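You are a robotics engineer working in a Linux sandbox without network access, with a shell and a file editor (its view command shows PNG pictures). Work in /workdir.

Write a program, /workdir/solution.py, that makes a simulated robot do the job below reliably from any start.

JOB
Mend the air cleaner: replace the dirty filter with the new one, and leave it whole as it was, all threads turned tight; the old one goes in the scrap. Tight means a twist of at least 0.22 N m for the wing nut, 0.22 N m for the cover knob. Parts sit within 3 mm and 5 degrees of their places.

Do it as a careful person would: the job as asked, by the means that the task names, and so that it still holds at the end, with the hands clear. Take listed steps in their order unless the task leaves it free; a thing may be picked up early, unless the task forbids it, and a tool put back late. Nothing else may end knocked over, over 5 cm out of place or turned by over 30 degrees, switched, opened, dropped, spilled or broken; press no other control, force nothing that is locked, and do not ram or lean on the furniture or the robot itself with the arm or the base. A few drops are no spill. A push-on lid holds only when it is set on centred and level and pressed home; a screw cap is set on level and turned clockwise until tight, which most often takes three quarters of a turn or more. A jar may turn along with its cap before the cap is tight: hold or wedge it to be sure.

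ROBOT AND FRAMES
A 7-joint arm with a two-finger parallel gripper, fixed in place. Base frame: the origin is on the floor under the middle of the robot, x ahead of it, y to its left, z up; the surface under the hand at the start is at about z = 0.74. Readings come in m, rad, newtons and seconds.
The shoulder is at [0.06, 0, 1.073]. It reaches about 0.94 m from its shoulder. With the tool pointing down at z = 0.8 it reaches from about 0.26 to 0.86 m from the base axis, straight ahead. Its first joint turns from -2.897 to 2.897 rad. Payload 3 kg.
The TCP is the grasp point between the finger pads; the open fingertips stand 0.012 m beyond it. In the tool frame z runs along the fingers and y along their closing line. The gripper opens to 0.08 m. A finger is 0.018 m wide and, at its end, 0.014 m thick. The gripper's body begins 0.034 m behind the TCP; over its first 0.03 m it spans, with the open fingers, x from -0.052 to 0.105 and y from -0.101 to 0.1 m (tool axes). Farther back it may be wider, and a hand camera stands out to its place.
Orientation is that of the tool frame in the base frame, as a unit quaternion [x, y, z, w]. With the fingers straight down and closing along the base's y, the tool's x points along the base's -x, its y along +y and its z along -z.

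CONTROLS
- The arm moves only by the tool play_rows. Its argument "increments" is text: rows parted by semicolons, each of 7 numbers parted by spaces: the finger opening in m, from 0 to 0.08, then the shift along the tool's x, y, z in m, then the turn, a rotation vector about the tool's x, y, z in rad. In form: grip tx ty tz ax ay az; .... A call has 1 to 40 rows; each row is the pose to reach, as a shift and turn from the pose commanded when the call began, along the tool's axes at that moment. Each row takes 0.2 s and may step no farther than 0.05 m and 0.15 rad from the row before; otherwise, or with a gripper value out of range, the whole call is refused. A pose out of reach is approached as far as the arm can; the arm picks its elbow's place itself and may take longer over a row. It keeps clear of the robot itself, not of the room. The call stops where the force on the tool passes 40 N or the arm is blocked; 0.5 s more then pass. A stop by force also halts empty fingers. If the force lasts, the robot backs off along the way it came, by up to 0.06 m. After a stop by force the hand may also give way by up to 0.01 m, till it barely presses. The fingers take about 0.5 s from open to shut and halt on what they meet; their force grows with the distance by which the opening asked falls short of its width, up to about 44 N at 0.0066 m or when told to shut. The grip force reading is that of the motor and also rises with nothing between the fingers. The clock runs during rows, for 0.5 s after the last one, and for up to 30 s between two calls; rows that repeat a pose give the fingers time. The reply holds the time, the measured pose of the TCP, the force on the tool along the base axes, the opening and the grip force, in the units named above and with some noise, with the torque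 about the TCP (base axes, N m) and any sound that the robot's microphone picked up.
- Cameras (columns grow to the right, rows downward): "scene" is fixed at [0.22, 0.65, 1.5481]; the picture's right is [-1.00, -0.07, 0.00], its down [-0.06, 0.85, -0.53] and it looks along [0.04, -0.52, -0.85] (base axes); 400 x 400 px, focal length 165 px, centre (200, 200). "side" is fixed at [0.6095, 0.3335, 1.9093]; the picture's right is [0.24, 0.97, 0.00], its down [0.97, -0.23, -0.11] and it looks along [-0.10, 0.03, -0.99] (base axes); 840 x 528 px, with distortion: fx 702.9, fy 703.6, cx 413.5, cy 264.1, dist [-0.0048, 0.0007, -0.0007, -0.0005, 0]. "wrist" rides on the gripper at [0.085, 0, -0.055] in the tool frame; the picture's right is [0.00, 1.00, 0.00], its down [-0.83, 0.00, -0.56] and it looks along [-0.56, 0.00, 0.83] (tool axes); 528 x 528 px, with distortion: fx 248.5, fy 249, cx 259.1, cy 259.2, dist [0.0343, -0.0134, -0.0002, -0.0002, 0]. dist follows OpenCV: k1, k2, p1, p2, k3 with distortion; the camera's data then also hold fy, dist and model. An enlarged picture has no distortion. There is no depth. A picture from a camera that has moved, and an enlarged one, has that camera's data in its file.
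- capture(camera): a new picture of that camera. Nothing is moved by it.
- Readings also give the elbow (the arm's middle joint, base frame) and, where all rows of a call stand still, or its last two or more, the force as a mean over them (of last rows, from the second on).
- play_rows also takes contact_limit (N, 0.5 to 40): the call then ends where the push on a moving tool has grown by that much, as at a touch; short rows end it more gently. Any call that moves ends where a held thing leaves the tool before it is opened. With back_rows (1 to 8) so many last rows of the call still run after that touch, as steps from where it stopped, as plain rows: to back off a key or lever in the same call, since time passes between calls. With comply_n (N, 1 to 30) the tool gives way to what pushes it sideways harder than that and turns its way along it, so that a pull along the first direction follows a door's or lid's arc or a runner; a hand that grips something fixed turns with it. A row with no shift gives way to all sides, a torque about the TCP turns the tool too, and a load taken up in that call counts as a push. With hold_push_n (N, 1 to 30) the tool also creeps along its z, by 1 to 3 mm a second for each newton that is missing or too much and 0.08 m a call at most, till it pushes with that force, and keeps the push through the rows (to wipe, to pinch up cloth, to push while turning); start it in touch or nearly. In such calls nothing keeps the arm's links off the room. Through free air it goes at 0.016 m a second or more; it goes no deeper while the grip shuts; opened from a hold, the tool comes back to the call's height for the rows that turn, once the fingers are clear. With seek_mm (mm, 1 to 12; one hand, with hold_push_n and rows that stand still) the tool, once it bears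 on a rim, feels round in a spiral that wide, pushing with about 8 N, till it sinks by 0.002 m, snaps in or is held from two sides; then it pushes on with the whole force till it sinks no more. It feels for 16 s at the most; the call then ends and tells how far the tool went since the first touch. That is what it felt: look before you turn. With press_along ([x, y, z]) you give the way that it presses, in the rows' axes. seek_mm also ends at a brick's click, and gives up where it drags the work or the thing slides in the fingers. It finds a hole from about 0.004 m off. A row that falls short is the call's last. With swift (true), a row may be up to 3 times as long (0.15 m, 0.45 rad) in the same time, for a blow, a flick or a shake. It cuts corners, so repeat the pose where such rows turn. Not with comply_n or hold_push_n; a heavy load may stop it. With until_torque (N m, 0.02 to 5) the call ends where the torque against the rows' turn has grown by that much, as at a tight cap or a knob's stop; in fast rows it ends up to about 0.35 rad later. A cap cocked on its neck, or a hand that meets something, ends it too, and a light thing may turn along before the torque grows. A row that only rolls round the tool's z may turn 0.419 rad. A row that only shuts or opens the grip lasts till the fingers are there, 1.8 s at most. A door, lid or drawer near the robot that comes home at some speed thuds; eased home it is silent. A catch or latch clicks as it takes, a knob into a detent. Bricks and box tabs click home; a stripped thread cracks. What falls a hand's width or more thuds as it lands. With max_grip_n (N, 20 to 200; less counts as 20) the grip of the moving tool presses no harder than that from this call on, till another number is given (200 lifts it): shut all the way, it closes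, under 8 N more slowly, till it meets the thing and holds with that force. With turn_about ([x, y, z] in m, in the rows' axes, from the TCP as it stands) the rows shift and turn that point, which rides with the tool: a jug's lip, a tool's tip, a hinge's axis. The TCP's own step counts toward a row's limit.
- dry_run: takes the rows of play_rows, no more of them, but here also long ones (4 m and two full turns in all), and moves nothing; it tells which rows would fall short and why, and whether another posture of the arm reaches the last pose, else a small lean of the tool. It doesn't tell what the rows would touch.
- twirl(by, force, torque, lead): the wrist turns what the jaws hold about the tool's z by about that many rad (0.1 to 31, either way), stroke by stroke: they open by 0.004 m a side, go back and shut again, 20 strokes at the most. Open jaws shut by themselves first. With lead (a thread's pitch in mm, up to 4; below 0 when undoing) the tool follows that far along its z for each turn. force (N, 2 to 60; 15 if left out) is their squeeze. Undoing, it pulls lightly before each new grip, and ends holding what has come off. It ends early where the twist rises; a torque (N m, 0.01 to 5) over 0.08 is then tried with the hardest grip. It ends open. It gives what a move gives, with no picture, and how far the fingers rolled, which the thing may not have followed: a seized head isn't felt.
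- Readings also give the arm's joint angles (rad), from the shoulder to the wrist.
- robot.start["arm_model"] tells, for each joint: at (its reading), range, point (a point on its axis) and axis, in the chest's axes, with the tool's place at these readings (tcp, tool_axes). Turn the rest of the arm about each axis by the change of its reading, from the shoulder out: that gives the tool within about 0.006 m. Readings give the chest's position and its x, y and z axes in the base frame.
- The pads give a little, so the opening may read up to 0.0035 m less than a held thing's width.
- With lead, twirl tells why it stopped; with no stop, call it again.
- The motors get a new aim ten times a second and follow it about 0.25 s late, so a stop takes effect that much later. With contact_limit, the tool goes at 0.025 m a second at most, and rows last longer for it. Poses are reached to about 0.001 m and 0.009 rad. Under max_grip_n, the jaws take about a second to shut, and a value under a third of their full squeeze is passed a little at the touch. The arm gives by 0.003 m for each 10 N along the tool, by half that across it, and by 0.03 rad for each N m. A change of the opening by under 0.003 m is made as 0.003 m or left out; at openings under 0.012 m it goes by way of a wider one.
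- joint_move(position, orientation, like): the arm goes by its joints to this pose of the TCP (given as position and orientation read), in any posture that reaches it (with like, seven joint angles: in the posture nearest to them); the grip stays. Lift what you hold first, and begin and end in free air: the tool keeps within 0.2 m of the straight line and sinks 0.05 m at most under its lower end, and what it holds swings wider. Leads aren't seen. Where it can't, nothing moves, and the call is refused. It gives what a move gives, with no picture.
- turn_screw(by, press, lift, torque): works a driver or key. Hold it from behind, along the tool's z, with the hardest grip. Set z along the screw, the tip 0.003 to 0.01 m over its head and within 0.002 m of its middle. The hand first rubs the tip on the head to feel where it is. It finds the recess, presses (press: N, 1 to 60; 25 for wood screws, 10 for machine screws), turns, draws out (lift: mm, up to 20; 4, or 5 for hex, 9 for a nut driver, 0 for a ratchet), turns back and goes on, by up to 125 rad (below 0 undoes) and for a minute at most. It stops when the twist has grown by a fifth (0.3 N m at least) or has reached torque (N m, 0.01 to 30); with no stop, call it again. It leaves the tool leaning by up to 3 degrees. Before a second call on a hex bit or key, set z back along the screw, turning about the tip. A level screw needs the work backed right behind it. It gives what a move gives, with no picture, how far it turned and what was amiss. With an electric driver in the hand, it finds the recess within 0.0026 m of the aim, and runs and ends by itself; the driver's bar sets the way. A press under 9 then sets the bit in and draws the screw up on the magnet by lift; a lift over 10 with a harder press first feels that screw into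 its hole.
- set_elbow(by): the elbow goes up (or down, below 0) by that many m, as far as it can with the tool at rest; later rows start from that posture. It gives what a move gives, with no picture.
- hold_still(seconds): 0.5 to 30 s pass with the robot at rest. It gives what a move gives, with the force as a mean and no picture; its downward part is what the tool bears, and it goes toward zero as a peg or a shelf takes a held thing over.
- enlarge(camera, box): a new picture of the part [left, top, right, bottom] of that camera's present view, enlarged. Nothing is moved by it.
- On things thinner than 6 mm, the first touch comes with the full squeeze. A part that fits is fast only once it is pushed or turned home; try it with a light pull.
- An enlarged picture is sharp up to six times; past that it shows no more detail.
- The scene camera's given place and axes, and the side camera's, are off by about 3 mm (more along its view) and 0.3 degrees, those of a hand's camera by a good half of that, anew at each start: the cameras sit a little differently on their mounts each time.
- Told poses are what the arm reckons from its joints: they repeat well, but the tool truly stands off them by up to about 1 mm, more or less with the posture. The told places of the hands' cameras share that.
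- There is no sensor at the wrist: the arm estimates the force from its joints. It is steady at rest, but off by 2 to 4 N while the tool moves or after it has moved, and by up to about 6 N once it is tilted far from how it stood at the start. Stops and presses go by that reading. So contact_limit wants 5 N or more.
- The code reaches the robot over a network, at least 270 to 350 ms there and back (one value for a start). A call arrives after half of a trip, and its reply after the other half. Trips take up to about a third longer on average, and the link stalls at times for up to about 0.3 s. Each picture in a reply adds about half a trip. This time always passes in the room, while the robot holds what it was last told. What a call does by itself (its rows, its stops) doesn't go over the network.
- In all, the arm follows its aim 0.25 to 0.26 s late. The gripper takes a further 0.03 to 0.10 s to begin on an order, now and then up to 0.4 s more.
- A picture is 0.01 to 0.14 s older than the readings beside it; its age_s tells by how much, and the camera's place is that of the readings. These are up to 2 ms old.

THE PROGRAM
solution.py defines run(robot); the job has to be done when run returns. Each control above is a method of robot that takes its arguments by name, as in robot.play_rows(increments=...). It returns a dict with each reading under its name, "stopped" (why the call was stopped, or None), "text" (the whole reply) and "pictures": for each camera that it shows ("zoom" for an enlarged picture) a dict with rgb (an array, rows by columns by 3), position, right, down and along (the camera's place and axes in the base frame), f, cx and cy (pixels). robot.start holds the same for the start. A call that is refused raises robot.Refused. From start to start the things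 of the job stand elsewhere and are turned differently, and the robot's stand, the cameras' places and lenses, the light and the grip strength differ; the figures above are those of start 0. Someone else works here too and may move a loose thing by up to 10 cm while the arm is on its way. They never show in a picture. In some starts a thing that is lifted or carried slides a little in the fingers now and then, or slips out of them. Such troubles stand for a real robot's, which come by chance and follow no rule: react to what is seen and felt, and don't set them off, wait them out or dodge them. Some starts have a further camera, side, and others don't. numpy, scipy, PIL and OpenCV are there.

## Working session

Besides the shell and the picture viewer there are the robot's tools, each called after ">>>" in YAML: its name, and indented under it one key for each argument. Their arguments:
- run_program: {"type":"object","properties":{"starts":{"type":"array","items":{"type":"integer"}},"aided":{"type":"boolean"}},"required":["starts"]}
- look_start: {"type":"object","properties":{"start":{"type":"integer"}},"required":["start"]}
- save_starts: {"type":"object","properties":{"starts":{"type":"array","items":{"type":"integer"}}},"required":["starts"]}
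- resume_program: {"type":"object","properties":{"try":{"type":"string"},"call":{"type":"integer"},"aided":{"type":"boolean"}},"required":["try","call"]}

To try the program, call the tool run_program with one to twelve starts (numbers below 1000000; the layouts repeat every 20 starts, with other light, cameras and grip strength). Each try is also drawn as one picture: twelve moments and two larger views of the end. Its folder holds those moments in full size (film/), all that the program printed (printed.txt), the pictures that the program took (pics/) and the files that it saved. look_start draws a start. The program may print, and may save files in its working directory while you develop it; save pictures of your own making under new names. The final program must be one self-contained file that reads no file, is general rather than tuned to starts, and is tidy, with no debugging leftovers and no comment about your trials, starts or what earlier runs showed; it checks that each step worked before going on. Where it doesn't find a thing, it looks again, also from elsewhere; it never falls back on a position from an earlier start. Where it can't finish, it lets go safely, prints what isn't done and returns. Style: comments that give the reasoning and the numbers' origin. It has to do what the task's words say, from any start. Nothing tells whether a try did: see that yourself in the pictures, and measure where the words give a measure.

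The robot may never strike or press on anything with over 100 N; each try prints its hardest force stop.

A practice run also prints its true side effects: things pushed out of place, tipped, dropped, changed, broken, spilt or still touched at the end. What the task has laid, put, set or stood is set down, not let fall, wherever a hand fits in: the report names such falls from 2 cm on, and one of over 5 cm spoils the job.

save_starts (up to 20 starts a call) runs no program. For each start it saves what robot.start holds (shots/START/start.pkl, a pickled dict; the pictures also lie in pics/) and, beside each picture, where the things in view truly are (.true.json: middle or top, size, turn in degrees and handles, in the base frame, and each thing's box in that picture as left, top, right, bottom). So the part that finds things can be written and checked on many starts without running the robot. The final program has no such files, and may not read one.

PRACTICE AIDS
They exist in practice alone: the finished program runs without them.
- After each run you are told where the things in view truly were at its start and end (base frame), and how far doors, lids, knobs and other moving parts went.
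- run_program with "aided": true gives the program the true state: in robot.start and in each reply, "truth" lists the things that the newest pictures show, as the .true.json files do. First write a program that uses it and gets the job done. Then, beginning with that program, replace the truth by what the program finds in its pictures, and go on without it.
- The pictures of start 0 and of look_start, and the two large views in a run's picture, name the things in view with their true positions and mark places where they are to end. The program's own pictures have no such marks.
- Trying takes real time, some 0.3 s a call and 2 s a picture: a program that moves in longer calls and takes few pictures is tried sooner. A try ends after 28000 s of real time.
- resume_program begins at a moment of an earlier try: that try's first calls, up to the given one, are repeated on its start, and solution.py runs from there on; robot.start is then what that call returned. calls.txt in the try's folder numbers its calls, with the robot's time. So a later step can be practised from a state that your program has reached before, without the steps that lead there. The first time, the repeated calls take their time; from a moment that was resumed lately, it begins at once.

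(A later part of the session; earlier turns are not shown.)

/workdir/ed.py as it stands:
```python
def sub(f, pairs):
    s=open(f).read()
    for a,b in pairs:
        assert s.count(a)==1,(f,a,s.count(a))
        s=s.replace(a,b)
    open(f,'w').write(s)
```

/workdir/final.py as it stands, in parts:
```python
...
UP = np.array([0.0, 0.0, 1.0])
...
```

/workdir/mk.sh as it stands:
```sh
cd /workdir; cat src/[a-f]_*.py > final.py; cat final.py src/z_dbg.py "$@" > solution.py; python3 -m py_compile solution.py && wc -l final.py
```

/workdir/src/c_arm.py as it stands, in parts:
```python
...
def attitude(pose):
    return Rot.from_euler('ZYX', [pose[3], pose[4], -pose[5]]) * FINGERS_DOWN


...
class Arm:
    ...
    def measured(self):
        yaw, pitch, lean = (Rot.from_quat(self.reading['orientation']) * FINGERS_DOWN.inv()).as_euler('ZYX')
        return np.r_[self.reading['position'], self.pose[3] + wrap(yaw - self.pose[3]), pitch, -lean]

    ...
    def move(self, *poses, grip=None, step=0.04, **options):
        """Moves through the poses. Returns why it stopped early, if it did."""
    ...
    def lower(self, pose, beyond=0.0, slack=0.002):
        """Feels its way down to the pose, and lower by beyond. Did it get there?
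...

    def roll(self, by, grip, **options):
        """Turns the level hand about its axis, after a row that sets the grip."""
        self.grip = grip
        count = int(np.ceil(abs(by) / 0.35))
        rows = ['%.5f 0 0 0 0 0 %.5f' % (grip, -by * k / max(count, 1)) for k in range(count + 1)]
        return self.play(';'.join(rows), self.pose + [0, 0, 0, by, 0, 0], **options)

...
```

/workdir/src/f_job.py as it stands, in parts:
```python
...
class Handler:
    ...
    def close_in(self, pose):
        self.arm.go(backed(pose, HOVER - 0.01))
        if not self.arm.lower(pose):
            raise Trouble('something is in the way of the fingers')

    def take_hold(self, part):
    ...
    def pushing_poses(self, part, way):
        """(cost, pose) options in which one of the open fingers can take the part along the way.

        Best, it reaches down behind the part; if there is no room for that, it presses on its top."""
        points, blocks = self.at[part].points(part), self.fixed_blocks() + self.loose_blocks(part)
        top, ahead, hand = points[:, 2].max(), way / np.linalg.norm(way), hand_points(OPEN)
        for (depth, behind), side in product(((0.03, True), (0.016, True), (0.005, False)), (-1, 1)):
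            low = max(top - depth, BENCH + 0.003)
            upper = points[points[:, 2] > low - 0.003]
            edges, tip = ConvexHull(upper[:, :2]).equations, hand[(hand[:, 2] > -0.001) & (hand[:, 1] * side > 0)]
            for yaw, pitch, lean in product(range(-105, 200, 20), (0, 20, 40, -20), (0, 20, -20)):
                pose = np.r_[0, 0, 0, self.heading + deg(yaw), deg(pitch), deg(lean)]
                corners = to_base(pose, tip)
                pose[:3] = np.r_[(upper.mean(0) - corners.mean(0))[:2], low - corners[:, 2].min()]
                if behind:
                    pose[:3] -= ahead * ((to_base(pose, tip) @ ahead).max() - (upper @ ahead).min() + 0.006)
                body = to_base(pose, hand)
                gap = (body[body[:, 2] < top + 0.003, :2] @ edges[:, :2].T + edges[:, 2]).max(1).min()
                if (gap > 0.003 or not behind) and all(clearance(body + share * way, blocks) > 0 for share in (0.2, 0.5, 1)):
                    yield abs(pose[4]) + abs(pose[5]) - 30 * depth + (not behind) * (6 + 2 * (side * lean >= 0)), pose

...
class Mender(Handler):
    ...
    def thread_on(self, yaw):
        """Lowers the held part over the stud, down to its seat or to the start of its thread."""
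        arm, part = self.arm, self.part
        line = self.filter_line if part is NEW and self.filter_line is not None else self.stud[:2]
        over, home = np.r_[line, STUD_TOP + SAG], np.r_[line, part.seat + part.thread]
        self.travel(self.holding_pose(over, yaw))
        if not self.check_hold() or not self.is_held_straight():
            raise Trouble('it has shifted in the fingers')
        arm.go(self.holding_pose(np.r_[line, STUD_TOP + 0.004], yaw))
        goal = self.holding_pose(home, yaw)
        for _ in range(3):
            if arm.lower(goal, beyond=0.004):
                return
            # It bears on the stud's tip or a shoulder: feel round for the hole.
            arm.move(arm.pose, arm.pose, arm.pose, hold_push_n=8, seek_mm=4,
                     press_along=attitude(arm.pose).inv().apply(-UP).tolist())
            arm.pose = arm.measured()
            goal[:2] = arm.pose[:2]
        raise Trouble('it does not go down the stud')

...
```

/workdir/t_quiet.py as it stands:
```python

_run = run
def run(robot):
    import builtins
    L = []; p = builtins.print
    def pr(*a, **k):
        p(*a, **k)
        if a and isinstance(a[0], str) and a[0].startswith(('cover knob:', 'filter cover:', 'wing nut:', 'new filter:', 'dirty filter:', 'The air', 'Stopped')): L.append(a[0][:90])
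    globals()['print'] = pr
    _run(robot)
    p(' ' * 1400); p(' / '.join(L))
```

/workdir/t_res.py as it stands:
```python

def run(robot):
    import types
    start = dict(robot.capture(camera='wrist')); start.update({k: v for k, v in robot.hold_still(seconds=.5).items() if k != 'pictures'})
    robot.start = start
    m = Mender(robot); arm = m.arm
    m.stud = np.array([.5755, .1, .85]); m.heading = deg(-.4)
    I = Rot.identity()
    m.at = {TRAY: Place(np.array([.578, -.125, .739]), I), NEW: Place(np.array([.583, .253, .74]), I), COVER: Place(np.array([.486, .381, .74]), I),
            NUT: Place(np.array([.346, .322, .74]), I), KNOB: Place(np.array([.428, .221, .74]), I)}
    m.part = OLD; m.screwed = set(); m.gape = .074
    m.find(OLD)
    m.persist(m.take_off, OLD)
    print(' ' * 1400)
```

```bash
cd /workdir; cat > /tmp/e.py <<'EOF'
import sys; sys.path.insert(0,'/workdir')
from ed import sub
sub('src/c_arm.py', [('''    def roll(self, by, grip, **options):''', '''    def press(self, pose, force, **options):
        """Pushes straight down with this force, and keeps that up on a slow way to the pose."""
        down = attitude(self.pose).inv().apply(-UP).tolist()
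        self.move(self.pose, self.pose, pose, step=0.004, hold_push_n=force, press_along=down, **options)
        self.pose = self.measured()

    def roll(self, by, grip, **options):''')])
sub('src/f_job.py', [('''            arm.move(arm.pose, arm.pose, arm.pose, hold_push_n=8, seek_mm=4,
                     press_along=attitude(arm.pose).inv().apply(-UP).tolist())
            arm.pose = arm.measured()
''', '''            arm.press(arm.pose, 8, seek_mm=4)
'''),
('''            self.arm.lower(pose)
            self.arm.move(self.arm.pose + np.r_[way, 0, 0, 0], step=0.004, contact_limit=20)
''', '''            if self.arm.lower(pose):
                self.arm.move(self.arm.pose + np.r_[way, 0, 0, 0], step=0.004, contact_limit=20)
            else:   # a finger on its top creeps over it, and would come off on the whole way
                self.arm.press(self.arm.pose + np.r_[way / 2, 0, 0, 0], 5)
'''),
('''(not behind) * (6 + 2 * (side * lean >= 0)), pose''', '''6 * (not behind), pose''')])
EOF
python3 /tmp/e.py; sh mk.sh t_res.py
```

```text
1549 final.py
```

>>> resume_program:
  try: "034_start62"
  call: 191
  aided: true

```text
start 62: the program ran to its end; ended at 571 s after 91 calls; force stops 0; side effects: none; picture: runs/041_start62/film.png
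truly, at the start (base frame, m): filter middle [0.583, 0.253, 0.756], turned -9.0 degrees; filter cover middle [0.575, 0.1, 0.817], turned -90.0 degrees; cover knob middle [0.575, 0.1, 0.862], turned -90.0 degrees; scrap top [0.575, -0.125, 0.744], turned -90.0 degrees
truly, at the end (base frame, m): filter middle [0.583, 0.253, 0.756], turned -9.0 degrees; filter cover middle [0.486, 0.381, 0.773], turned -90.0 degrees; wing nut middle [0.346, 0.322, 0.749], turned -94.0 degrees; cover knob middle [0.428, 0.221, 0.752], turned 155.0 degrees; dirty filter middle [0.58, -0.127, 0.76], turned -103.0 degrees; scrap top [0.575, -0.125, 0.744], turned -90.0 degrees; scrap tray middle [0.575, -0.125, 0.755], turned -90.0 degrees
.4 ERR [-0.1 -0.5 -1.9] truetilt 0 yaw 0
INHAND [-14.6  -0.9  26.2] [35.2 -0.1]
CHOSE [ 0.583 -0.129  0.774] [-45.  35.   0.] room 0.008
    565.0 [ 0.5829 -0.1287  0.7939] [-45.4  35.2   0. ]  -> [0.5832, -0.1292, 0.795] F [-2.3, 1.0, 0.6] Tz -0.1 g 0.0551 37.9 q [ 4 13 71 19]  
FIT 25 dirty filter 7 score 0.89 [ 0.58   -0.1275  0.7647] tilt 0.5 ERR [ 0.  -1.4 -2.3] truetilt 0 yaw 0
INHAND [-14.8  -1.   26.4] [35.1  0.1]
    568.2 [ 0.5829 -0.1286  0.7622] [-45.4  35.2   0. ] {'contact_limit': 5} -> [0.5828, -0.1292, 0.7718] F [-4.1, -0.8, 2.5] Tz -0.24 g 0.0551 37.9 q [ 4 13 69 19] stopped in row 8: the force on the tool changed by as much as was asked; the commanded pose now lies on the ro 
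    569.4 [ 0.5829 -0.1287  0.7718] [-45.5  35.1   0. ]  -> [0.5828, -0.1292, 0.7718] F [-3.7, -0.5, 1.4] Tz -0.24 g 0.0742 0.1 q [ 4 13 69 19]  
    570.7 [ 0.6011 -0.1471  0.8086] [-45.5  35.1   0. ]  -> [0.601, -0.1471, 0.8095] F [-1.6, 0.9, -0.1] Tz -0.1 g 0.0742 0.0 q [ 4 12 75 19]  
FIT 26 dirty filter 1 score 0.98 [ 0.5801 -0.1273  0.7412] tilt 0.3 ERR [ 0.1 -0.3 -2.8] truetilt 0 yaw 0
```

```bash
cd /workdir; grep  '^STEP\|^CHOSE\|^dirty\|hold_push\|contact_limit.: 20' runs/041_start62/printed.txt | cut -c1-200 | head -50
```

```text
STEP find dirty filter 443.2
STEP take_off dirty filter 449.3
STEP find scrap tray 449.3
STEP push_clear dirty filter 460.9
CHOSE [0.596 0.005 0.777] [115.   0.  20.] room -0.001
    479.6 [0.4864 0.0046 0.7768] [114.6   0.   20. ] {'contact_limit': 20} -> [0.4864, 0.0049, 0.7763] F [-1.3, 0.9, 1.1] Tz -0.11 g 0.08 0.1 q [  50   47  -21 -168]  
dirty filter: no pose of the hand reaches it
STEP find dirty filter 481.9
STEP take_off dirty filter 493.0
STEP find scrap tray 493.0
STEP push_clear dirty filter 505.6
CHOSE [0.555 0.003 0.776] [115.   0.   0.] room 0.017
    523.0 [0.4999 0.0028 0.7844] [114.6   0.    0. ] {'hold_push_n': 5} -> [0.5022, 0.0027, 0.7837] F [2.2, 0.5, 5.1] Tz -0.1 g 0.08 0.0 q [  -1    3   12 -116]  
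dirty filter: no pose of the hand reaches it
STEP find dirty filter 525.1
STEP take_off dirty filter 535.3
STEP find scrap tray 535.3
CHOSE [0.549 0.02  0.766] [-75.  35.   0.] room 0.002
CHOSE [ 0.583 -0.129  0.774] [-45.  35.   0.] room 0.008
```

```bash
cd /workdir; sh mk.sh t_quiet.py; rm -rf old/src_039; cp -r src old/src_042
```

```text
1549 final.py
```

>>> run_program:
  starts: [60,64,65,66,68,69,70,71,72,73]

```text
start 60: the program ran to its end; ended at 923 s after 403 calls; force stops 0; side effects: none; picture: runs/042_start60/film.png
truly, at the start (base frame, m): filter middle [0.489, 0.136, 0.756], turned -50.0 degrees; filter cover middle [0.575, 0.2, 0.817], turned -90.0 degrees; cover knob middle [0.575, 0.2, 0.862], turned -90.0 degrees; scrap top [0.575, -0.025, 0.744], turned -90.0 degrees; scrap tray middle [0.575, -0.025, 0.755], turned -90.0 degrees
truly, at the end (base frame, m): filter middle [0.575, 0.2, 0.8], turned -65.0 degrees; filter cover middle [0.575, 0.2, 0.817], turned -90.0 degrees; cover knob middle [0.575, 0.2, 0.862], turned -81.0 degrees; dirty filter middle [0.579, -0.026, 0.76], turned -90.0 degrees; scrap top [0.575, -0.025, 0.744], turned -90.0 degrees; scrap tray middle [0.575, -0.025, 0.755], turned -90.0 degrees
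y 30 score 0.74 [ 0.5794 -0.0274  0.7341] tilt 1.9 
FIT 65 dirty filter 1 score 0.78 [ 0.5828 -0.0293  0.7402] tilt 1.0 
STEP take_off dirty filter 911.8
STEP find scrap tray 911.8
    914.7 [0.3452 0.202  1.0497] [-0.7  0.  -0. ]  -> [0.3456, 0.2014, 1.0496] F [-0.1, 0.9, -0.1] Tz -0.07 g 0.0795 0.2 q [10  6 60 31]  
    915.8 [0.3452 0.202  1.08  ] [-0.7  0.  -0. ]  -> [0.3461, 0.202, 1.08] F [0.0, 0.4, -0.1] Tz -0.01 g 0.0795 0.1 q [ 9  6 65 31]  
UNWOUND 916.8 [-0.     0.    -0.     0.001  0.002  0.004] [0.44, -0.641, 0.162, 2.642, 0.105, 1.138, 0.539]
    919.6 [0.3454 0.2023 1.02  ] [-0.8  0.   0. ]  -> [0.3456, 0.2029, 1.0202] F [-0.7, 0.1, 0.7] Tz -0.15 g 0.0795 0.0 q [10  7 54 31]  
FIT 67 scrap tray 30 score 0.75 [ 0.5795 -0.0277  0.7343] tilt 1.9 
The air cleaner is mended.
    922.2 [0.3455 0.2026 1.0201] [-0.7 -0.  -0.1]  -> [0.3456, 0.2029, 1.0203] F [-0.7, 0.3, 0.6] Tz -0.14 g 0.0535 0.0 q [10  7 54 31]  
    923.2 [0.3455 0.2026 1.0201] [-0.7 -0.  -0.1]  -> [0.3456, 0.2029, 1.0203] F [-0.7, 0.2, 0.8] Tz -0.15 g 0.0535 0.2 q [10  7 54 31]  
                                                                                                                                                                                                                                                                                                                                                                                                                                                                                                                                                                                                                                                                                                                                                                                                                                                                                                                                                                                                                                                                                                                                                                                                                                                                                                                                                                                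                                                                        
The air cleaner is mended.

start 64: the program ran to its end; ended at 956 s after 411 calls; force stops 0; side effects: none; picture: runs/042_start64/film.png
truly, at the start (base frame, m): filter middle [0.178, 0.528, 0.756], turned 149.0 degrees; filter cover middle [0.371, 0.513, 0.817], turned -45.0 degrees; cover knob middle [0.371, 0.513, 0.862], turned -45.0 degrees; scrap top [0.53, 0.354, 0.744], turned -45.0 degrees; scrap tray middle [0.53, 0.354, 0.755], turned -45.0 degrees
truly, at the end (base frame, m): filter middle [0.372, 0.512, 0.8], turned 149.0 degrees; filter cover middle [0.371, 0.512, 0.817], turned -44.0 degrees; cover knob middle [0.371, 0.513, 0.862], turned -54.0 degrees; dirty filter middle [0.531, 0.354, 0.76], turned -59.0 degrees; scrap top [0.53, 0.354, 0.744], turned -45.0 degrees; scrap tray middle [0.53, 0.354, 0.755], turned -45.0 degrees
rty filter 1 score 0.78 [0.5381 0.3552 0.7699] tilt 177.5 
STEP take_off dirty filter 942.4
STEP find scrap tray 942.4
    945.6 [0.1939 0.3652 1.0502] [39.8  0.   0. ]  -> [0.1946, 0.365, 1.0495] F [0.3, 0.0, -0.5] Tz 0.06 g 0.0795 0.1 q [15  8 58 23]  
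    946.8 [0.1939 0.3652 1.08  ] [39.8  0.   0. ]  -> [0.1946, 0.3652, 1.0797] F [-0.3, 0.0, 0.4] Tz 0.09 g 0.0795 0.0 q [15  8 63 23]  
UNWOUND 948.0 [ 0.    -0.    -0.     0.005  0.001  0.002] [0.942, -0.511, 0.255, 2.541, 0.138, 1.105, 0.405]
    951.1 [0.194  0.3651 1.02  ] [39.7  0.   0. ]  -> [0.1934, 0.3655, 1.0202] F [-0.9, 0.4, 1.1] Tz 0.04 g 0.0795 0.1 q [16  8 53 24]  
FIT 71 dirty filter 1 score 0.83 [0.5379 0.3552 0.7699] tilt 177.5 
FIT 72 scrap tray 30 score 0.70 [0.534  0.3549 0.7351] tilt 1.8 
The air cleaner is mended.
    954.6 [0.1937 0.3653 1.0201] [39.6  0.1  0. ]  -> [0.1935, 0.3655, 1.0202] F [-0.9, 0.4, 1.2] Tz 0.04 g 0.0536 0.0 q [16  8 53 24]  
    955.7 [0.1937 0.3653 1.0201] [39.6  0.1  0. ]  -> [0.1935, 0.3655, 1.0202] F [-0.9, 0.4, 1.3] Tz 0.04 g 0.0536 0.1 q [16  8 53 24]  
                                                                                                                                                                                                                                                                                                                                                                                                                                                                                                                                                                                                                                                                                                                                                                                                                                                                                                                                                                                                                                                                                                                                                                                                                                                                                                                                                                                                                                                        
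The air cleaner is mended.

start 65: the program ran to its end; ended at 956 s after 404 calls; force stops 0; side effects: none; picture: runs/042_start65/film.png
truly, at the start (base frame, m): filter middle [0.207, 0.537, 0.756], turned -63.0 degrees; filter cover middle [0.407, 0.548, 0.817], turned -45.0 degrees; cover knob middle [0.407, 0.548, 0.862], turned -45.0 degrees; scrap top [0.566, 0.389, 0.744], turned -45.0 degrees
truly, at the end (base frame, m): filter middle [0.408, 0.548, 0.8], turned -78.0 degrees; filter cover middle [0.406, 0.547, 0.817], turned -45.0 degrees; cover knob middle [0.407, 0.548, 0.862], turned -42.0 degrees; dirty filter middle [0.568, 0.39, 0.76], turned -60.0 degrees; scrap top [0.566, 0.389, 0.744], turned -45.0 degrees; scrap tray middle [0.566, 0.389, 0.755], turned -45.0 degrees
FIT 64 scrap tray 30 score 0.73 [0.5658 0.3881 0.739 ] tilt 2.4 
FIT 65 dirty filter 1 score 0.74 [0.5755 0.39   0.7393] tilt 0.6 
STEP take_off dirty filter 943.1
STEP find scrap tray 943.1
    946.6 [0.2454 0.3852 1.0501] [44.9  0.  -0. ]  -> [0.2457, 0.3852, 1.0507] F [0.5, -0.3, -0.7] Tz -0.03 g 0.0797 0.0 q [ 6  2 57 18]  
    947.7 [0.2454 0.3852 1.08  ] [44.9  0.  -0. ]  -> [0.2455, 0.385, 1.0805] F [-2.1, 0.4, -2.0] Tz 0.05 g 0.0797 0.1 q [ 6  2 62 18]  
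UNWOUND 948.9 [ 0.     0.     0.     0.003  0.002 -0.001] [1.012, -0.372, 0.101, 2.435, 0.042, 1.079, 0.3]
    952.2 [0.2452 0.3852 1.02  ] [45.  0.  0.]  -> [0.2448, 0.3849, 1.0191] F [-1.6, 0.4, 1.0] Tz 0.16 g 0.0797 0.1 q [ 7  3 52 17]  
FIT 67 scrap tray 30 score 0.74 [0.5655 0.3883 0.7391] tilt 2.3 
The air cleaner is mended.
    955.1 [0.245  0.3851 1.0196] [45.1  0.  -0. ]  -> [0.2448, 0.385, 1.0192] F [-1.0, 1.2, 1.6] Tz 0.15 g 0.0535 0.1 q [ 7  3 52 18]  
    956.2 [0.245  0.3851 1.0196] [45.1  0.  -0. ]  -> [0.2448, 0.385, 1.0192] F [-0.9, 1.1, 1.6] Tz 0.16 g 0.0535 0.1 q [ 7  3 52 18]  
                                                                                                                                                                                                                                                                                                                                                                                                                                                                                                                                                                                                                                                                                                                                                                                                                                                                                                                                                                                                                                                                                                                                                                                                                                                                                                                                                                                                                                                        
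The air cleaner is mended.

start 66: the program ran to its end; ended at 968 s after 429 calls; force stops 0; side effects: none; picture: runs/042_start66/film.png
truly, at the start (base frame, m): filter middle [0.282, 0.734, 0.756], turned 54.0 degrees; filter cover middle [0.407, 0.619, 0.817], turned -45.0 degrees; cover knob middle [0.407, 0.619, 0.862], turned -45.0 degrees; scrap top [0.566, 0.46, 0.744], turned -45.0 degrees
truly, at the end (base frame, m): filter middle [0.407, 0.618, 0.8], turned 84.0 degrees; filter cover middle [0.407, 0.619, 0.817], turned -45.0 degrees; cover knob middle [0.407, 0.619, 0.862], turned -56.0 degrees; dirty filter middle [0.567, 0.462, 0.76], turned -60.0 degrees; scrap top [0.566, 0.46, 0.744], turned -45.0 degrees; scrap tray middle [0.566, 0.46, 0.755], turned -45.0 degrees
3 0.7434] tilt 2.6 
FIT 73 dirty filter 1 score 0.75 [0.573  0.4641 0.7391] tilt 0.6 
STEP take_off dirty filter 954.6
STEP find scrap tray 954.6
    958.2 [0.2437 0.4561 1.0498] [45.1 -0.   0.1]  -> [0.2436, 0.4559, 1.0494] F [-0.2, 0.8, -1.4] Tz -0.04 g 0.0801 0.1 q [ 9  1 57 22]  
    959.3 [0.2437 0.4561 1.08  ] [45.1 -0.   0.1]  -> [0.2435, 0.4561, 1.0794] F [1.6, 0.2, 0.2] Tz 0.07 g 0.0801 0.0 q [10  2 61 22]  
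UNWOUND 960.4 [-0.     0.    -0.     0.002  0.002 -0.001] [1.016, -0.175, 0.164, 2.243, 0.033, 1.073, 0.374]
    963.6 [0.2436 0.456  1.02  ] [45.  0.  0.]  -> [0.2437, 0.4563, 1.0203] F [-0.1, -0.8, -0.3] Tz -0.01 g 0.0801 0.0 q [10  1 52 22]  
FIT 75 scrap tray 30 score 0.76 [0.5608 0.4624 0.7436] tilt 2.7 
The air cleaner is mended.
    966.4 [0.2437 0.4561 1.0201] [45.1  0.   0. ]  -> [0.2437, 0.4562, 1.0203] F [0.0, -0.8, -0.5] Tz -0.01 g 0.0541 0.0 q [10  1 52 22]  
    967.5 [0.2437 0.4561 1.0201] [45.1  0.   0. ]  -> [0.2437, 0.4562, 1.0203] F [0.1, -0.8, -0.4] Tz -0.01 g 0.0541 0.1 q [10  1 52 22]  
                                                                                                                                                                                                                                                                                                                                                                                                                                                                                                                                                                                                                                                                                                                                                                                                                                                                                                                                                                                                                                                                                                                                                                                                                                                                                                                                                                                                                                                        
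wing nut: it is not where it was / The air cleaner is mended.

start 68: the program ran to its end; ended at 920 s after 403 calls; force stops 0; side effects: none; picture: runs/042_start68/film.png
truly, at the start (base frame, m): filter middle [0.104, 0.669, 0.756], turned 79.0 degrees; filter cover middle [0.371, 0.583, 0.817], turned -45.0 degrees; cover knob middle [0.371, 0.583, 0.862], turned -45.0 degrees; scrap top [0.53, 0.424, 0.744], turned -45.0 degrees
truly, at the end (base frame, m): filter middle [0.371, 0.584, 0.8], turned 93.0 degrees; filter cover middle [0.371, 0.583, 0.817], turned -44.0 degrees; cover knob middle [0.371, 0.583, 0.862], turned -59.0 degrees; dirty filter middle [0.534, 0.426, 0.76], turned -60.0 degrees; scrap top [0.53, 0.424, 0.744], turned -45.0 degrees; scrap tray middle [0.53, 0.424, 0.755], turned -45.0 degrees
 
FIT 64 scrap tray 30 score 0.73 [0.5343 0.4255 0.7378] tilt 0.8 
FIT 65 dirty filter 1 score 0.77 [0.5393 0.4258 0.7414] tilt 0.7 
STEP take_off dirty filter 908.4
STEP find scrap tray 908.4
    911.3 [0.2089 0.4206 1.0499] [45.1  0.  -0.1]  -> [0.2091, 0.4206, 1.0499] F [0.6, 1.9, -1.2] Tz 0.01 g 0.0796 0.0 q [ 5  2 56 24]  
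    912.3 [0.2089 0.4206 1.08  ] [45.1  0.  -0.1]  -> [0.2088, 0.4211, 1.0798] F [0.5, 1.8, -2.1] Tz 0.06 g 0.0796 0.0 q [ 5  2 61 24]  
UNWOUND 913.4 [ 0.     0.    -0.     0.003  0.    -0.004] [1.133, -0.312, 0.091, 2.382, 0.037, 1.068, 0.414]
    916.3 [0.2086 0.4208 1.02  ] [45.  0.  0.]  -> [0.209, 0.4202, 1.0205] F [1.7, 2.9, 0.3] Tz 0.08 g 0.0796 0.0 q [ 6  2 52 25]  
FIT 67 scrap tray 30 score 0.75 [0.5344 0.4252 0.7374] tilt 0.9 
The air cleaner is mended.
    918.8 [0.2088 0.4205 1.0202] [44.9  0.   0.1]  -> [0.2089, 0.4202, 1.0206] F [1.7, 3.0, 0.3] Tz 0.07 g 0.0538 0.1 q [ 6  2 52 25]  
    919.8 [0.2088 0.4205 1.0202] [44.9  0.   0.1]  -> [0.2089, 0.4202, 1.0206] F [1.7, 3.0, 0.3] Tz 0.06 g 0.0538 0.1 q [ 6  2 52 25]  
                                                                                                                                                                                                                                                                                                                                                                                                                                                                                                                                                                                                                                                                                                                                                                                                                                                                                                                                                                                                                                                                                                                                                                                                                                                                                                                                                                                                                                                        
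The air cleaner is mended.

start 69: the program ran to its end; ended at 924 s after 402 calls; force stops 0; side effects: none; picture: runs/042_start69/film.png
truly, at the start (base frame, m): filter middle [0.277, 0.47, 0.756], turned 106.0 degrees; filter cover middle [0.442, 0.513, 0.817], turned -45.0 degrees; cover knob middle [0.442, 0.513, 0.862], turned -45.0 degrees; scrap top [0.601, 0.354, 0.744], turned -45.0 degrees; scrap tray middle [0.601, 0.354, 0.755], turned -45.0 degrees
truly, at the end (base frame, m): filter middle [0.442, 0.514, 0.8], turned 106.0 degrees; filter cover middle [0.442, 0.512, 0.817], turned -45.0 degrees; cover knob middle [0.442, 0.513, 0.862], turned -68.0 degrees; dirty filter middle [0.604, 0.355, 0.76], turned -60.0 degrees; scrap top [0.601, 0.354, 0.744], turned -45.0 degrees; scrap tray middle [0.601, 0.354, 0.755], turned -45.0 degrees
 scrap tray 30 score 0.74 [0.5997 0.3543 0.7384] tilt 2.1 
FIT 65 dirty filter 1 score 0.77 [0.6087 0.3566 0.7392] tilt 0.9 
STEP take_off dirty filter 912.1
STEP find scrap tray 912.1
    915.3 [0.2783 0.3513 1.05  ] [44.7 -0.   0.1]  -> [0.2784, 0.3511, 1.0497] F [-0.5, -1.1, -0.9] Tz 0.09 g 0.0799 0.1 q [ 7  3 57 11]  
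    916.3 [0.2783 0.3513 1.08  ] [44.7 -0.   0.1]  -> [0.2782, 0.3512, 1.0802] F [0.8, -0.9, 0.1] Tz 0.0 g 0.0799 0.0 q [ 7  3 62 11]  
UNWOUND 917.3 [ 0.     0.    -0.     0.003 -0.     0.004] [0.894, -0.417, 0.115, 2.477, 0.047, 1.082, 0.195]
    920.1 [0.2782 0.3512 1.02  ] [44.6  0.   0. ]  -> [0.278, 0.3515, 1.0201] F [-0.6, 1.3, 0.1] Tz -0.03 g 0.0799 0.0 q [ 7  3 52 11]  
FIT 67 scrap tray 30 score 0.73 [0.6031 0.3554 0.7368] tilt 1.5 
The air cleaner is mended.
    922.7 [0.2781 0.3513 1.02  ] [44.5  0.  -0.1]  -> [0.2779, 0.3515, 1.0201] F [-0.7, 1.2, 0.3] Tz -0.03 g 0.054 0.0 q [ 7  3 52 11]  
    923.7 [0.2781 0.3513 1.02  ] [44.5  0.  -0.1]  -> [0.2779, 0.3515, 1.0201] F [-0.8, 1.3, 0.0] Tz -0.03 g 0.054 0.0 q [ 7  3 52 11]  
                                                                                                                                                                                                                                                                                                                                                                                                                                                                                                                                                                                                                                                                                                                                                                                                                                                                                                                                                                                                                                                                                                                                                                                                                                                                                                                                                                                                                                                        
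The air cleaner is mended.

start 70: the program ran to its end; ended at 901 s after 403 calls; force stops 0; side effects: none; picture: runs/042_start70/film.png
truly, at the start (base frame, m): filter middle [0.352, 0.403, 0.756], turned -178.0 degrees; filter cover middle [0.371, 0.513, 0.817], turned -45.0 degrees; cover knob middle [0.371, 0.513, 0.862], turned -45.0 degrees; scrap top [0.53, 0.354, 0.744], turned -45.0 degrees; scrap tray middle [0.53, 0.354, 0.755], turned -45.0 degrees
truly, at the end (base frame, m): filter middle [0.371, 0.512, 0.8], turned -178.0 degrees; filter cover middle [0.37, 0.512, 0.817], turned -45.0 degrees; cover knob middle [0.371, 0.513, 0.862], turned -46.0 degrees; dirty filter middle [0.532, 0.355, 0.76], turned -60.0 degrees; scrap top [0.53, 0.354, 0.744], turned -45.0 degrees; scrap tray middle [0.53, 0.354, 0.755], turned -45.0 degrees
64 scrap tray 30 score 0.74 [0.5344 0.355  0.7334] tilt 2.1 
FIT 65 dirty filter 1 score 0.76 [0.5366 0.3553 0.7393] tilt 0.9 
STEP take_off dirty filter 889.4
STEP find scrap tray 889.4
    892.2 [0.2092 0.3486 1.0502] [45.3 -0.1  0.1]  -> [0.2092, 0.3482, 1.0499] F [1.2, -0.5, -0.8] Tz -0.05 g 0.0795 0.1 q [16  9 58 14]  
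    893.2 [0.2092 0.3486 1.08  ] [45.3 -0.1  0.1]  -> [0.209, 0.3482, 1.08] F [0.8, 1.0, -1.3] Tz -0.03 g 0.0795 0.1 q [15  9 64 14]  
UNWOUND 894.3 [ 0.    -0.    -0.     0.006 -0.002  0.001] [0.948, -0.543, 0.202, 2.571, 0.113, 1.105, 0.276]
    897.0 [0.2091 0.3486 1.02  ] [45.2  0.   0. ]  -> [0.2089, 0.3486, 1.021] F [0.4, 1.0, -0.2] Tz 0.09 g 0.0795 0.0 q [13  7 53 16]  
FIT 67 scrap tray 30 score 0.73 [0.5344 0.3549 0.7334] tilt 2.0 
The air cleaner is mended.
    899.4 [0.209  0.3486 1.0204] [45.1  0.  -0.1]  -> [0.2089, 0.3486, 1.0211] F [0.4, 1.0, -0.2] Tz 0.09 g 0.0536 0.0 q [13  7 53 16]  
    900.4 [0.209  0.3486 1.0204] [45.1  0.  -0.1]  -> [0.2089, 0.3486, 1.0211] F [0.5, 1.0, -0.2] Tz 0.09 g 0.0536 0.0 q [13  7 53 16]  
                                                                                                                                                                                                                                                                                                                                                                                                                                                                                                                                                                                                                                                                                                                                                                                                                                                                                                                                                                                                                                                                                                                                                                                                                                                                                                                                                                                                                                                        
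The air cleaner is mended.

start 71: the program ran to its end; ended at 976 s after 426 calls; force stops 0; side effects: none; picture: runs/042_start71/film.png
truly, at the start (base frame, m): filter middle [0.362, 0.611, 0.756], turned -50.0 degrees; filter cover middle [0.442, 0.654, 0.817], turned -45.0 degrees; cover knob middle [0.442, 0.654, 0.862], turned -45.0 degrees; scrap top [0.601, 0.495, 0.744], turned -45.0 degrees
truly, at the end (base frame, m): filter middle [0.443, 0.654, 0.8], turned -3.0 degrees; filter cover middle [0.442, 0.653, 0.817], turned -45.0 degrees; cover knob middle [0.442, 0.654, 0.862], turned -55.0 degrees; dirty filter middle [0.604, 0.496, 0.76], turned -45.0 degrees; scrap top [0.601, 0.495, 0.744], turned -45.0 degrees; scrap tray middle [0.601, 0.495, 0.755], turned -45.0 degrees
62 0.4974 0.736 ] tilt 0.9 
FIT 73 dirty filter 1 score 0.79 [0.6092 0.4979 0.7408] tilt 1.1 
STEP take_off dirty filter 964.0
STEP find scrap tray 964.0
    967.4 [0.2763 0.4948 1.0497] [43.7  0.  -0. ]  -> [0.276, 0.4942, 1.0494] F [1.3, -1.1, -0.7] Tz -0.1 g 0.0796 0.1 q [ 9  0 58 23]  
    968.5 [0.2763 0.4948 1.08  ] [43.7  0.  -0. ]  -> [0.2762, 0.4946, 1.0798] F [0.6, 0.8, 1.1] Tz -0.1 g 0.0796 0.0 q [ 9  0 63 23]  
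UNWOUND 969.5 [-0.    -0.    -0.001  0.004  0.002 -0.001] [1.0, -0.03, 0.157, 2.08, 0.007, 1.091, 0.386]
    972.5 [0.2763 0.4949 1.02  ] [43.8  0.   0. ]  -> [0.2766, 0.4952, 1.0207] F [0.0, -1.0, 1.1] Tz 0.07 g 0.0796 0.0 q [10  0 54 23]  
FIT 75 scrap tray 30 score 0.74 [0.6044 0.4972 0.737 ] tilt 1.1 
The air cleaner is mended.
    975.2 [0.2764 0.495  1.0203] [43.7  0.  -0. ]  -> [0.2766, 0.4953, 1.0208] F [0.1, -0.9, 1.1] Tz 0.07 g 0.0537 0.2 q [10  0 54 23]  
    976.2 [0.2764 0.495  1.0203] [43.7  0.  -0. ]  -> [0.2766, 0.4953, 1.0208] F [0.0, -1.0, 1.0] Tz 0.07 g 0.0537 0.0 q [10  0 54 23]  
                                                                                                                                                                                                                                                                                                                                                                                                                                                                                                                                                                                                                                                                                                                                                                                                                                                                                                                                                                                                                                                                                                                                                                                                                                                                                                                                                                                                                                                        
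new filter: it is not where it was / The air cleaner is mended.

start 72: the program ran to its end; ended at 951 s after 405 calls; force stops 0; side effects: none; picture: runs/042_start72/film.png
truly, at the start (base frame, m): filter middle [0.452, 0.22, 0.756], turned 80.0 degrees; filter cover middle [0.575, 0.15, 0.817], turned -90.0 degrees; cover knob middle [0.575, 0.15, 0.862], turned -90.0 degrees; scrap top [0.575, -0.075, 0.744], turned -90.0 degrees
truly, at the end (base frame, m): filter middle [0.575, 0.15, 0.8], turned 109.0 degrees; filter cover middle [0.574, 0.15, 0.817], turned -90.0 degrees; cover knob middle [0.575, 0.15, 0.862], turned -92.0 degrees; dirty filter middle [0.575, -0.073, 0.76], turned -105.0 degrees; scrap top [0.575, -0.075, 0.744], turned -90.0 degrees; scrap tray middle [0.575, -0.075, 0.755], turned -90.0 degrees
rap tray 30 score 0.71 [ 0.5789 -0.0757  0.7334] tilt 2.2 
FIT 65 dirty filter 1 score 0.73 [ 0.5803 -0.0754  0.7379] tilt 0.9 
STEP take_off dirty filter 938.2
STEP find scrap tray 938.2
    941.7 [0.3443 0.154  1.0498] [-1.2  0.1 -0. ]  -> [0.3441, 0.1535, 1.05] F [-1.2, -1.3, 0.2] Tz 0.02 g 0.08 0.0 q [24 18 64 14]  
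    942.7 [0.3443 0.154  1.08  ] [-1.2  0.1 -0. ]  -> [0.3448, 0.1532, 1.08] F [-2.3, 0.0, 1.5] Tz -0.01 g 0.08 0.0 q [22 17 69 14]  
UNWOUND 943.8 [ 0.    -0.001  0.    -0.003  0.006 -0.002] [0.056, -0.787, 0.387, 2.697, 0.293, 1.213, 0.251]
    947.0 [0.3446 0.154  1.02  ] [-1.1  0.   0. ]  -> [0.3447, 0.1552, 1.0201] F [-0.5, -1.8, 1.7] Tz 0.14 g 0.08 0.1 q [25 19 58 14]  
FIT 67 scrap tray 30 score 0.70 [ 0.5793 -0.076   0.733 ] tilt 2.3 
The air cleaner is mended.
    949.8 [0.3446 0.1545 1.02  ] [-1.  -0.2  0. ]  -> [0.3447, 0.1552, 1.0202] F [-0.6, -1.8, 1.6] Tz 0.15 g 0.0541 0.1 q [25 19 58 14]  
    950.9 [0.3446 0.1545 1.02  ] [-1.  -0.2  0. ]  -> [0.3447, 0.1551, 1.0202] F [-0.5, -1.7, 1.5] Tz 0.14 g 0.0541 0.1 q [25 19 58 14]  
                                                                                                                                                                                                                                                                                                                                                                                                                                                                                                                                                                                                                                                                                                                                                                                                                                                                                                                                                                                                                                                                                                                                                                                                                                                                                                                                                                                                                                                        
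The air cleaner is mended.

start 73: the program ran to its end; ended at 607 s after 302 calls; force stops 0; side effects: air filter on the floor; picture: runs/042_start73/film.png
truly, at the start (base frame, m): filter middle [0.351, 0.418, 0.756], turned 84.0 degrees; filter cover middle [0.442, 0.583, 0.817], turned -45.0 degrees; cover knob middle [0.442, 0.583, 0.862], turned -45.0 degrees; scrap top [0.601, 0.424, 0.744], turned -45.0 degrees
truly, at the end (base frame, m): filter middle [0.102, 1.032, 0.028], turned 160.0 degrees; filter cover middle [0.444, 0.278, 0.773], turned -45.0 degrees; cover knob middle [0.266, 0.58, 0.752], turned -148.0 degrees; dirty filter middle [0.602, 0.424, 0.76], turned -60.0 degrees; scrap top [0.601, 0.424, 0.744], turned -45.0 degrees; scrap tray middle [0.601, 0.424, 0.755], turned -45.0 degrees
over, put on the cover knob, see that the dirty filter is in the scrap.
    604.9 [0.4132 0.4758 0.8543] [95.5 35.9 -0.3]  -> [0.4131, 0.4758, 0.8543] F [-2.3, -0.2, 1.7] Tz 0.21 g 0.074 0.1 q [ 13 -28  83 -22]  
    606.5 [0.4132 0.4758 0.985 ] [95.5 35.9 -0.3]  -> [0.4127, 0.4756, 0.9851] F [-1.8, -0.1, 0.2] Tz 0.16 g 0.074 0.0 q [ 15 -26  95 -27]  
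                                                                                                                                                                                                                                                                                                                                                                                                                                                                                                                                                                                                                                                                                                                                                                                                                                                                                                                                                                                                                                                                                                                                                                                                                                                                                                                                                                                                                                                        
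new filter: it has shifted in the fingers / new filter: something is in the way of setting it down / new filter: something is in the way of setting it down / new filter: something is in the way of setting it down / new filter: something is in the way of setting it down / new filter: something is in the way of setting it down / new filter: something is in the way of setting it down / new filter: something is in the way of setting it down / new filter: something is in the way of setting it down / new filter: something is in the way of setting it down / new filter: something is in the way of setting it down / new filter: it slipped in the fingers / Stopped, as the new filter gave trouble again and again. Still to do: put on the new filte
```

```bash
cd /workdir; awk '/STEP put_on new filter/{f=1} f' runs/042_start73/printed.txt | grep -v '^DRY\|^NOREACH' | cut -c1-235 | head -90
```

```text
STEP put_on new filter 443.3
STEP find new filter 443.3
    445.0 [0.5556 0.4245 0.8337] [178.9  35.5   0.1]  -> [0.5556, 0.4242, 0.8334] F [-1.1, 0.4, -0.2] Tz 0.01 g 0.074 0.0 q [ -3 -74  22 -70]  
    447.2 [0.5556 0.4245 1.08  ] [178.9  35.5   0.1]  -> [0.5564, 0.4244, 1.0805] F [-1.7, 0.2, -0.2] Tz -0.13 g 0.074 0.0 q [   8  -43   39 -105]  
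UNWOUND 451.1 [-0.001  0.     0.     0.002 -0.002  0.001] [0.913, -0.227, 0.176, 2.295, 0.042, 1.07, 0.295]
    454.1 [0.2773 0.4225 1.02  ] [44.  0.  0.]  -> [0.2775, 0.4224, 1.0202] F [-1.0, 0.3, 0.0] Tz -0.07 g 0.08 0.1 q [11  2 52 17]  
FIT 32 scrap tray 30 score 0.73 [0.6048 0.4242 0.7366] tilt 1.3 
FIT 33 new filter 1 score 0.77 [0.3529 0.4182 0.7373] tilt 0.9 
CHOSE [0.351 0.418 0.767] [150.  35.   0.] room 0.034
    463.6 [0.3255 0.4113 0.8042] [194.  35.   0.]  -> [0.3252, 0.4109, 0.8039] F [0.0, 1.2, 0.5] Tz -0.06 g 0.074 0.0 q [   5 -102   25  -40]  
FIT 34 new filter 1 score 0.91 [0.3512 0.4165 0.7386] tilt 1.8 
    465.3 [0.3288 0.4118 0.7974] [194.  35.   0.]  -> [0.3286, 0.4114, 0.7974] F [-2.5, 0.4, 0.4] Tz -0.06 g 0.074 0.1 q [   5 -103   25  -39]  
    467.9 [0.3483 0.4166 0.7687] [194.  35.   0.] {'contact_limit': 5} -> [0.3481, 0.4163, 0.7688] F [-2.0, -0.2, 1.2] Tz 0.09 g 0.074 0.1 q [   4 -109   25  -35]  
    469.6 [0.3483 0.4166 0.7687] [194.  35.   0.] {'max_grip_n': 200} -> [0.3479, 0.4163, 0.7688] F [-1.8, -0.7, 1.2] Tz 0.09 g 0.0542 42.9 q [   5 -109   25  -35]  
FIT 35 new filter 7 score 0.83 [0.3511 0.4167 0.7388] tilt 0.7 
INHAND [-14.1  -0.2  26.2] [35.9 -0.3]
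    476.9 [0.4392 0.5815 0.9096] [194.  35.   0.]  -> [0.4386, 0.5813, 0.9095] F [-1.9, -1.0, 0.2] Tz 0.03 g 0.0528 43.1 q [ 12 -65  33 -84]  
FIT 36 new filter 7 score 0.43 [0.4419 0.582  0.8751] tilt 0.9 
new filter: it has shifted in the fingers
FIT 37 new filter 7 score 0.44 [0.4419 0.582  0.8771] tilt 0.5 
CHOSE [0.316 0.435 0.77 ] [150.  36.   0.] room 0.038
    485.7 [0.3163 0.4346 0.7897] [194.   35.9   0. ]  -> [0.3162, 0.4345, 0.7891] F [-0.3, 0.0, 0.0] Tz -0.01 g 0.0528 42.8 q [   5 -101   28  -38]  
FIT 38 new filter 7 score 0.45 [0.3201 0.4354 0.7638] tilt 3.0 
    488.0 [0.3163 0.4346 0.7577] [194.   35.9   0. ] {'contact_limit': 5} -> [0.3163, 0.435, 0.7833] F [-1.8, 0.5, 0.2] Tz -0.01 g 0.0528 42.2 q [   5 -102   28  -37] stopped in row 4: the force on the tool changed by as much as was as
    489.3 [0.3163 0.4346 0.7577] [194.   35.9   0. ] {'contact_limit': 5} -> [0.3163, 0.4349, 0.7833] F [-1.6, 0.8, -0.5] Tz -0.02 g 0.0528 43.0 q [   5 -102   28  -37] stopped in row 2: the force on the tool changed by as much as was 
new filter: something is in the way of setting it down
FIT 39 new filter 7 score 0.46 [0.3204 0.4356 0.7561] tilt 3.2 
CHOSE [0.415 0.447 0.77 ] [150.  36.   0.] room 0.027
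    494.8 [0.4155 0.4469 0.7897] [194.1  35.9   0. ]  -> [0.4152, 0.4465, 0.7893] F [0.3, 0.7, -1.5] Tz -0.08 g 0.0528 42.7 q [   2 -102   22  -46]  
FIT 40 new filter 7 score 0.41 [0.4183 0.4474 0.7584] tilt 1.2 
    497.0 [0.4155 0.4469 0.7577] [194.1  35.9   0. ] {'contact_limit': 5} -> [0.416, 0.447, 0.7836] F [-0.8, 0.0, 1.9] Tz 0.01 g 0.0528 42.7 q [   2 -103   22  -45] stopped in row 4: the force on the tool changed by as much as was aske
    498.3 [0.4155 0.4469 0.7577] [194.1  35.9  -0. ] {'contact_limit': 5} -> [0.4161, 0.447, 0.7836] F [-0.1, 0.4, 1.0] Tz 0.03 g 0.0528 43.5 q [   2 -103   22  -45] stopped in row 2: the force on the tool changed by as much as was ask
new filter: something is in the way of setting it down
FIT 41 new filter 7 score 0.46 [0.42   0.448  0.7574] tilt 3.1 
CHOSE [0.135 0.565 0.77 ] [150.  36.   0.] room 0.055
    506.6 [0.1347 0.5652 0.7897] [194.   35.9   0. ]  -> [0.135, 0.5647, 0.7895] F [-0.7, 0.1, 0.2] Tz -0.12 g 0.0528 43.2 q [ 19 -78  46 -43]  
FIT 42 new filter 7 score 0.42 [0.1387 0.5659 0.7634] tilt 3.5 
    508.9 [0.1347 0.5652 0.7577] [194.   35.9   0. ] {'contact_limit': 5} -> [0.1354, 0.5646, 0.7835] F [-1.2, 1.6, 1.9] Tz -0.11 g 0.0528 42.5 q [ 19 -78  46 -42] stopped in row 4: the force on the tool changed by as much as was asked
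    510.1 [0.1347 0.5652 0.7577] [194.   35.9   0. ] {'contact_limit': 5} -> [0.1354, 0.5646, 0.7835] F [-1.2, 1.1, 2.5] Tz -0.05 g 0.0528 43.4 q [ 19 -78  46 -42] stopped in row 2: the force on the tool changed by as much as was asked
new filter: something is in the way of setting it down
FIT 43 new filter 7 score 0.43 [0.1391 0.5658 0.7574] tilt 3.7 
CHOSE [0.232 0.464 0.77 ] [150.  36.   0.] room 0.050
    516.3 [0.2319 0.4644 0.7897] [194.   35.9   0. ]  -> [0.232, 0.4644, 0.7897] F [-0.5, 0.7, -0.3] Tz -0.03 g 0.0528 42.7 q [ 13 -92  35 -37]  
FIT 44 new filter 7 score 0.43 [0.2355 0.4651 0.7633] tilt 3.3 
    518.6 [0.2319 0.4644 0.7577] [194.   35.9   0. ] {'contact_limit': 5} -> [0.2318, 0.4645, 0.7833] F [-1.4, 0.9, 0.2] Tz -0.04 g 0.0528 42.7 q [ 13 -93  35 -37] stopped in row 4: the force on the tool changed by as much as was asked
    519.8 [0.2319 0.4644 0.7577] [194.   35.9   0. ] {'contact_limit': 5} -> [0.2318, 0.4644, 0.7833] F [-1.5, 0.4, 1.1] Tz -0.09 g 0.0528 42.7 q [ 13 -93  35 -37] stopped in row 2: the force on the tool changed by as much as was asked
new filter: something is in the way of setting it down
FIT 45 new filter 7 score 0.44 [0.236  0.4652 0.7563] tilt 3.0 
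CHOSE [0.332 0.505 0.77 ] [150.  36.   0.] room 0.019
    525.5 [0.3317 0.505  0.7897] [194.1  35.9   0. ]  -> [0.3319, 0.5054, 0.7894] F [-1.9, 0.1, -0.7] Tz -0.11 g 0.0528 42.9 q [  9 -92  30 -48]  
FIT 46 new filter 7 score 0.45 [0.336  0.5065 0.7624] tilt 3.2 
    527.7 [0.3317 0.505  0.7577] [194.1  35.9   0. ] {'contact_limit': 5} -> [0.3318, 0.5056, 0.7834] F [-1.8, 1.3, 1.0] Tz -0.04 g 0.0528 42.4 q [  9 -93  30 -47] stopped in row 4: the force on the tool changed by as much as was asked
    529.0 [0.3317 0.505  0.7577] [194.1  35.9   0. ] {'contact_limit': 5} -> [0.3317, 0.5052, 0.7834] F [-1.6, 0.0, 2.1] Tz -0.01 g 0.0528 43.4 q [  9 -93  30 -47] stopped in row 2: the force on the tool changed by as much as was asked
new filter: something is in the way of setting it down
FIT 47 new filter 7 score 0.47 [0.3356 0.5061 0.7564] tilt 3.1 
CHOSE [0.372 0.379 0.77 ] [120.  36.   0.] room 0.043
    535.0 [0.3717 0.379  0.7897] [164.   35.9   0. ]  -> [0.3716, 0.3788, 0.7901] F [-1.1, 0.9, 0.4] Tz -0.01 g 0.0528 42.2 q [  7 -80  37 -36]  
FIT 48 new filter 7 score 0.45 [0.3751 0.3776 0.7621] tilt 2.9 
    537.2 [0.3717 0.379  0.7577] [164.   35.9  -0. ] {'contact_limit': 5} -> [0.3716, 0.3787, 0.7832] F [-1.7, 1.1, 1.8] Tz 0.03 g 0.0528 42.6 q [  7 -81  37 -36] stopped in row 4: the force on the tool changed by as much as was asked;
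    538.5 [0.3717 0.379  0.7577] [164.   35.9   0. ] {'contact_limit': 5} -> [0.3716, 0.3786, 0.7832] F [-2.1, 0.1, 2.8] Tz -0.09 g 0.0528 42.8 q [  7 -81  37 -36] stopped in row 2: the force on the tool changed by as much as was asked
new filter: something is in the way of setting it down
FIT 49 new filter 7 score 0.46 [0.3754 0.3774 0.7554] tilt 3.2 
CHOSE [0.335 0.65  0.77 ] [90. 36.  0.] room 0.022
    546.9 [0.335  0.6503 0.7897] [134.1  35.9   0. ]  -> [0.3356, 0.6498, 0.79] F [-2.4, 0.2, 1.5] Tz 0.08 g 0.0528 42.6 q [ 14 -44  82 -42]  
FIT 50 new filter 7 score 0.42 [0.3382 0.6471 0.7555] tilt 0.8 
    549.4 [0.335  0.6503 0.7577] [134.1  35.9   0. ] {'contact_limit': 5} -> [0.3359, 0.6501, 0.783] F [-2.0, 0.8, 1.4] Tz 0.05 g 0.0528 43.0 q [ 14 -43  81 -42] stopped in row 4: the force on the tool changed by as much as was asked; 
    550.6 [0.335  0.6503 0.7577] [134.1  35.9   0. ] {'contact_limit': 5} -> [0.336, 0.6503, 0.783] F [-2.4, 0.7, 2.6] Tz 0.15 g 0.0528 43.0 q [ 14 -43  82 -42] stopped in row 2: the force on the tool changed by as much as was asked; t
new filter: something is in the way of setting it down
FIT 51 new filter 7 score 0.45 [0.3384 0.6474 0.7488] tilt 0.7 
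CHOSE [0.251 0.68  0.77 ] [90. 36.  0.] room 0.020
    556.7 [0.2507 0.6801 0.7897] [134.1  35.9   0. ]  -> [0.2511, 0.6806, 0.7897] F [-1.1, -0.1, 0.9] Tz -0.01 g 0.0528 42.5 q [ 15 -41  88 -39]  
FIT 52 new filter 7 score 0.43 [0.2537 0.6776 0.7561] tilt 0.8 
    559.0 [0.2507 0.6801 0.7577] [134.1  35.9   0. ] {'contact_limit': 5} -> [0.2513, 0.6807, 0.7832] F [-1.2, 0.6, 1.9] Tz 0.01 g 0.0528 42.6 q [ 15 -41  88 -39] stopped in row 4: the force on the tool changed by as much as was asked;
    560.4 [0.2507 0.6801 0.7577] [134.1  35.9  -0. ] {'contact_limit': 5} -> [0.2513, 0.6807, 0.7832] F [-1.1, 0.4, 1.5] Tz 0.0 g 0.0528 42.6 q [ 15 -41  88 -39] stopped in row 2: the force on the tool changed by as much as was asked; 
new filter: something is in the way of setting it down
FIT 53 new filter 7 score 0.44 [0.2541 0.6777 0.7493] tilt 0.8 
CHOSE [0.038 0.67  0.77 ] [90. 36.  0.] room 0.049
    567.8 [0.0383 0.6698 0.7897] [134.1  35.9   0. ]  -> [0.0386, 0.6698, 0.7904] F [-2.0, 0.5, 0.4] Tz 0.12 g 0.0528 42.0 q [ 20 -37  92 -24]  
FIT 54 new filter 7 score 0.43 [0.041  0.6668 0.7558] tilt 0.4 
    570.2 [0.0383 0.6698 0.7577] [134.1  35.9   0. ] {'contact_limit': 5} -> [0.0384, 0.6699, 0.7833] F [-1.5, -0.1, 3.1] Tz 0.19 g 0.0528 42.8 q [ 20 -37  92 -24] stopped in row 4: the force on the tool changed by as much as was asked
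    571.4 [0.0383 0.6698 0.7577] [134.1  35.9   0. ] {'contact_limit': 5} -> [0.0386, 0.6699, 0.7833] F [-1.7, 0.3, 2.8] Tz 0.14 g 0.0528 41.9 q [ 20 -37  92 -24] stopped in row 2: the force on the tool changed by as much as was asked;
new filter: something is in the way of setting it down
FIT 55 new filter 7 score 0.47 [0.0411 0.6669 0.7477] tilt 0.9 
CHOSE [0.575 0.233 0.77 ] [-60.  36.   0.] room 0.032
    582.5 [0.4207 0.3581 0.8477] [27.1 35.8 -0. ]  -> [0.4211, 0.3584, 0.8471] F [-2.0, 0.3, -0.4] Tz 0.11 g 0.0528 42.9 q [ 7  5 76 12]  
    587.4 [0.5748 0.2325 0.7897] [-15.9  35.9   0. ]  -> [0.5761, 0.2327, 0.7883] F [-1.5, 0.4, 0.6] Tz 0.07 g 0.0528 42.5 q [-1 21 72 21]  
FIT 56 new filter 7 score 0.43 [0.5724 0.2338 0.7549] tilt 1.3 
    589.5 [0.5748 0.2325 0.7577] [-15.9  35.9   0. ] {'contact_limit': 5} -> [0.5762, 0.2328, 0.7833] F [-1.5, 0.6, 2.0] Tz 0.17 g 0.0528 42.6 q [-1 21 72 22] stopped in row 3: the force on the tool changed by as much as was asked; the
    590.8 [0.5748 0.2325 0.7577] [-15.9  35.9   0. ] {'contact_limit': 5} -> [0.5763, 0.2328, 0.7832] F [-0.3, 0.4, 2.5] Tz 0.07 g 0.0528 42.9 q [-1 21 72 22] stopped in row 2: the force on the tool changed by as much as was asked; the
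new filter: something is in the way of setting it down
```

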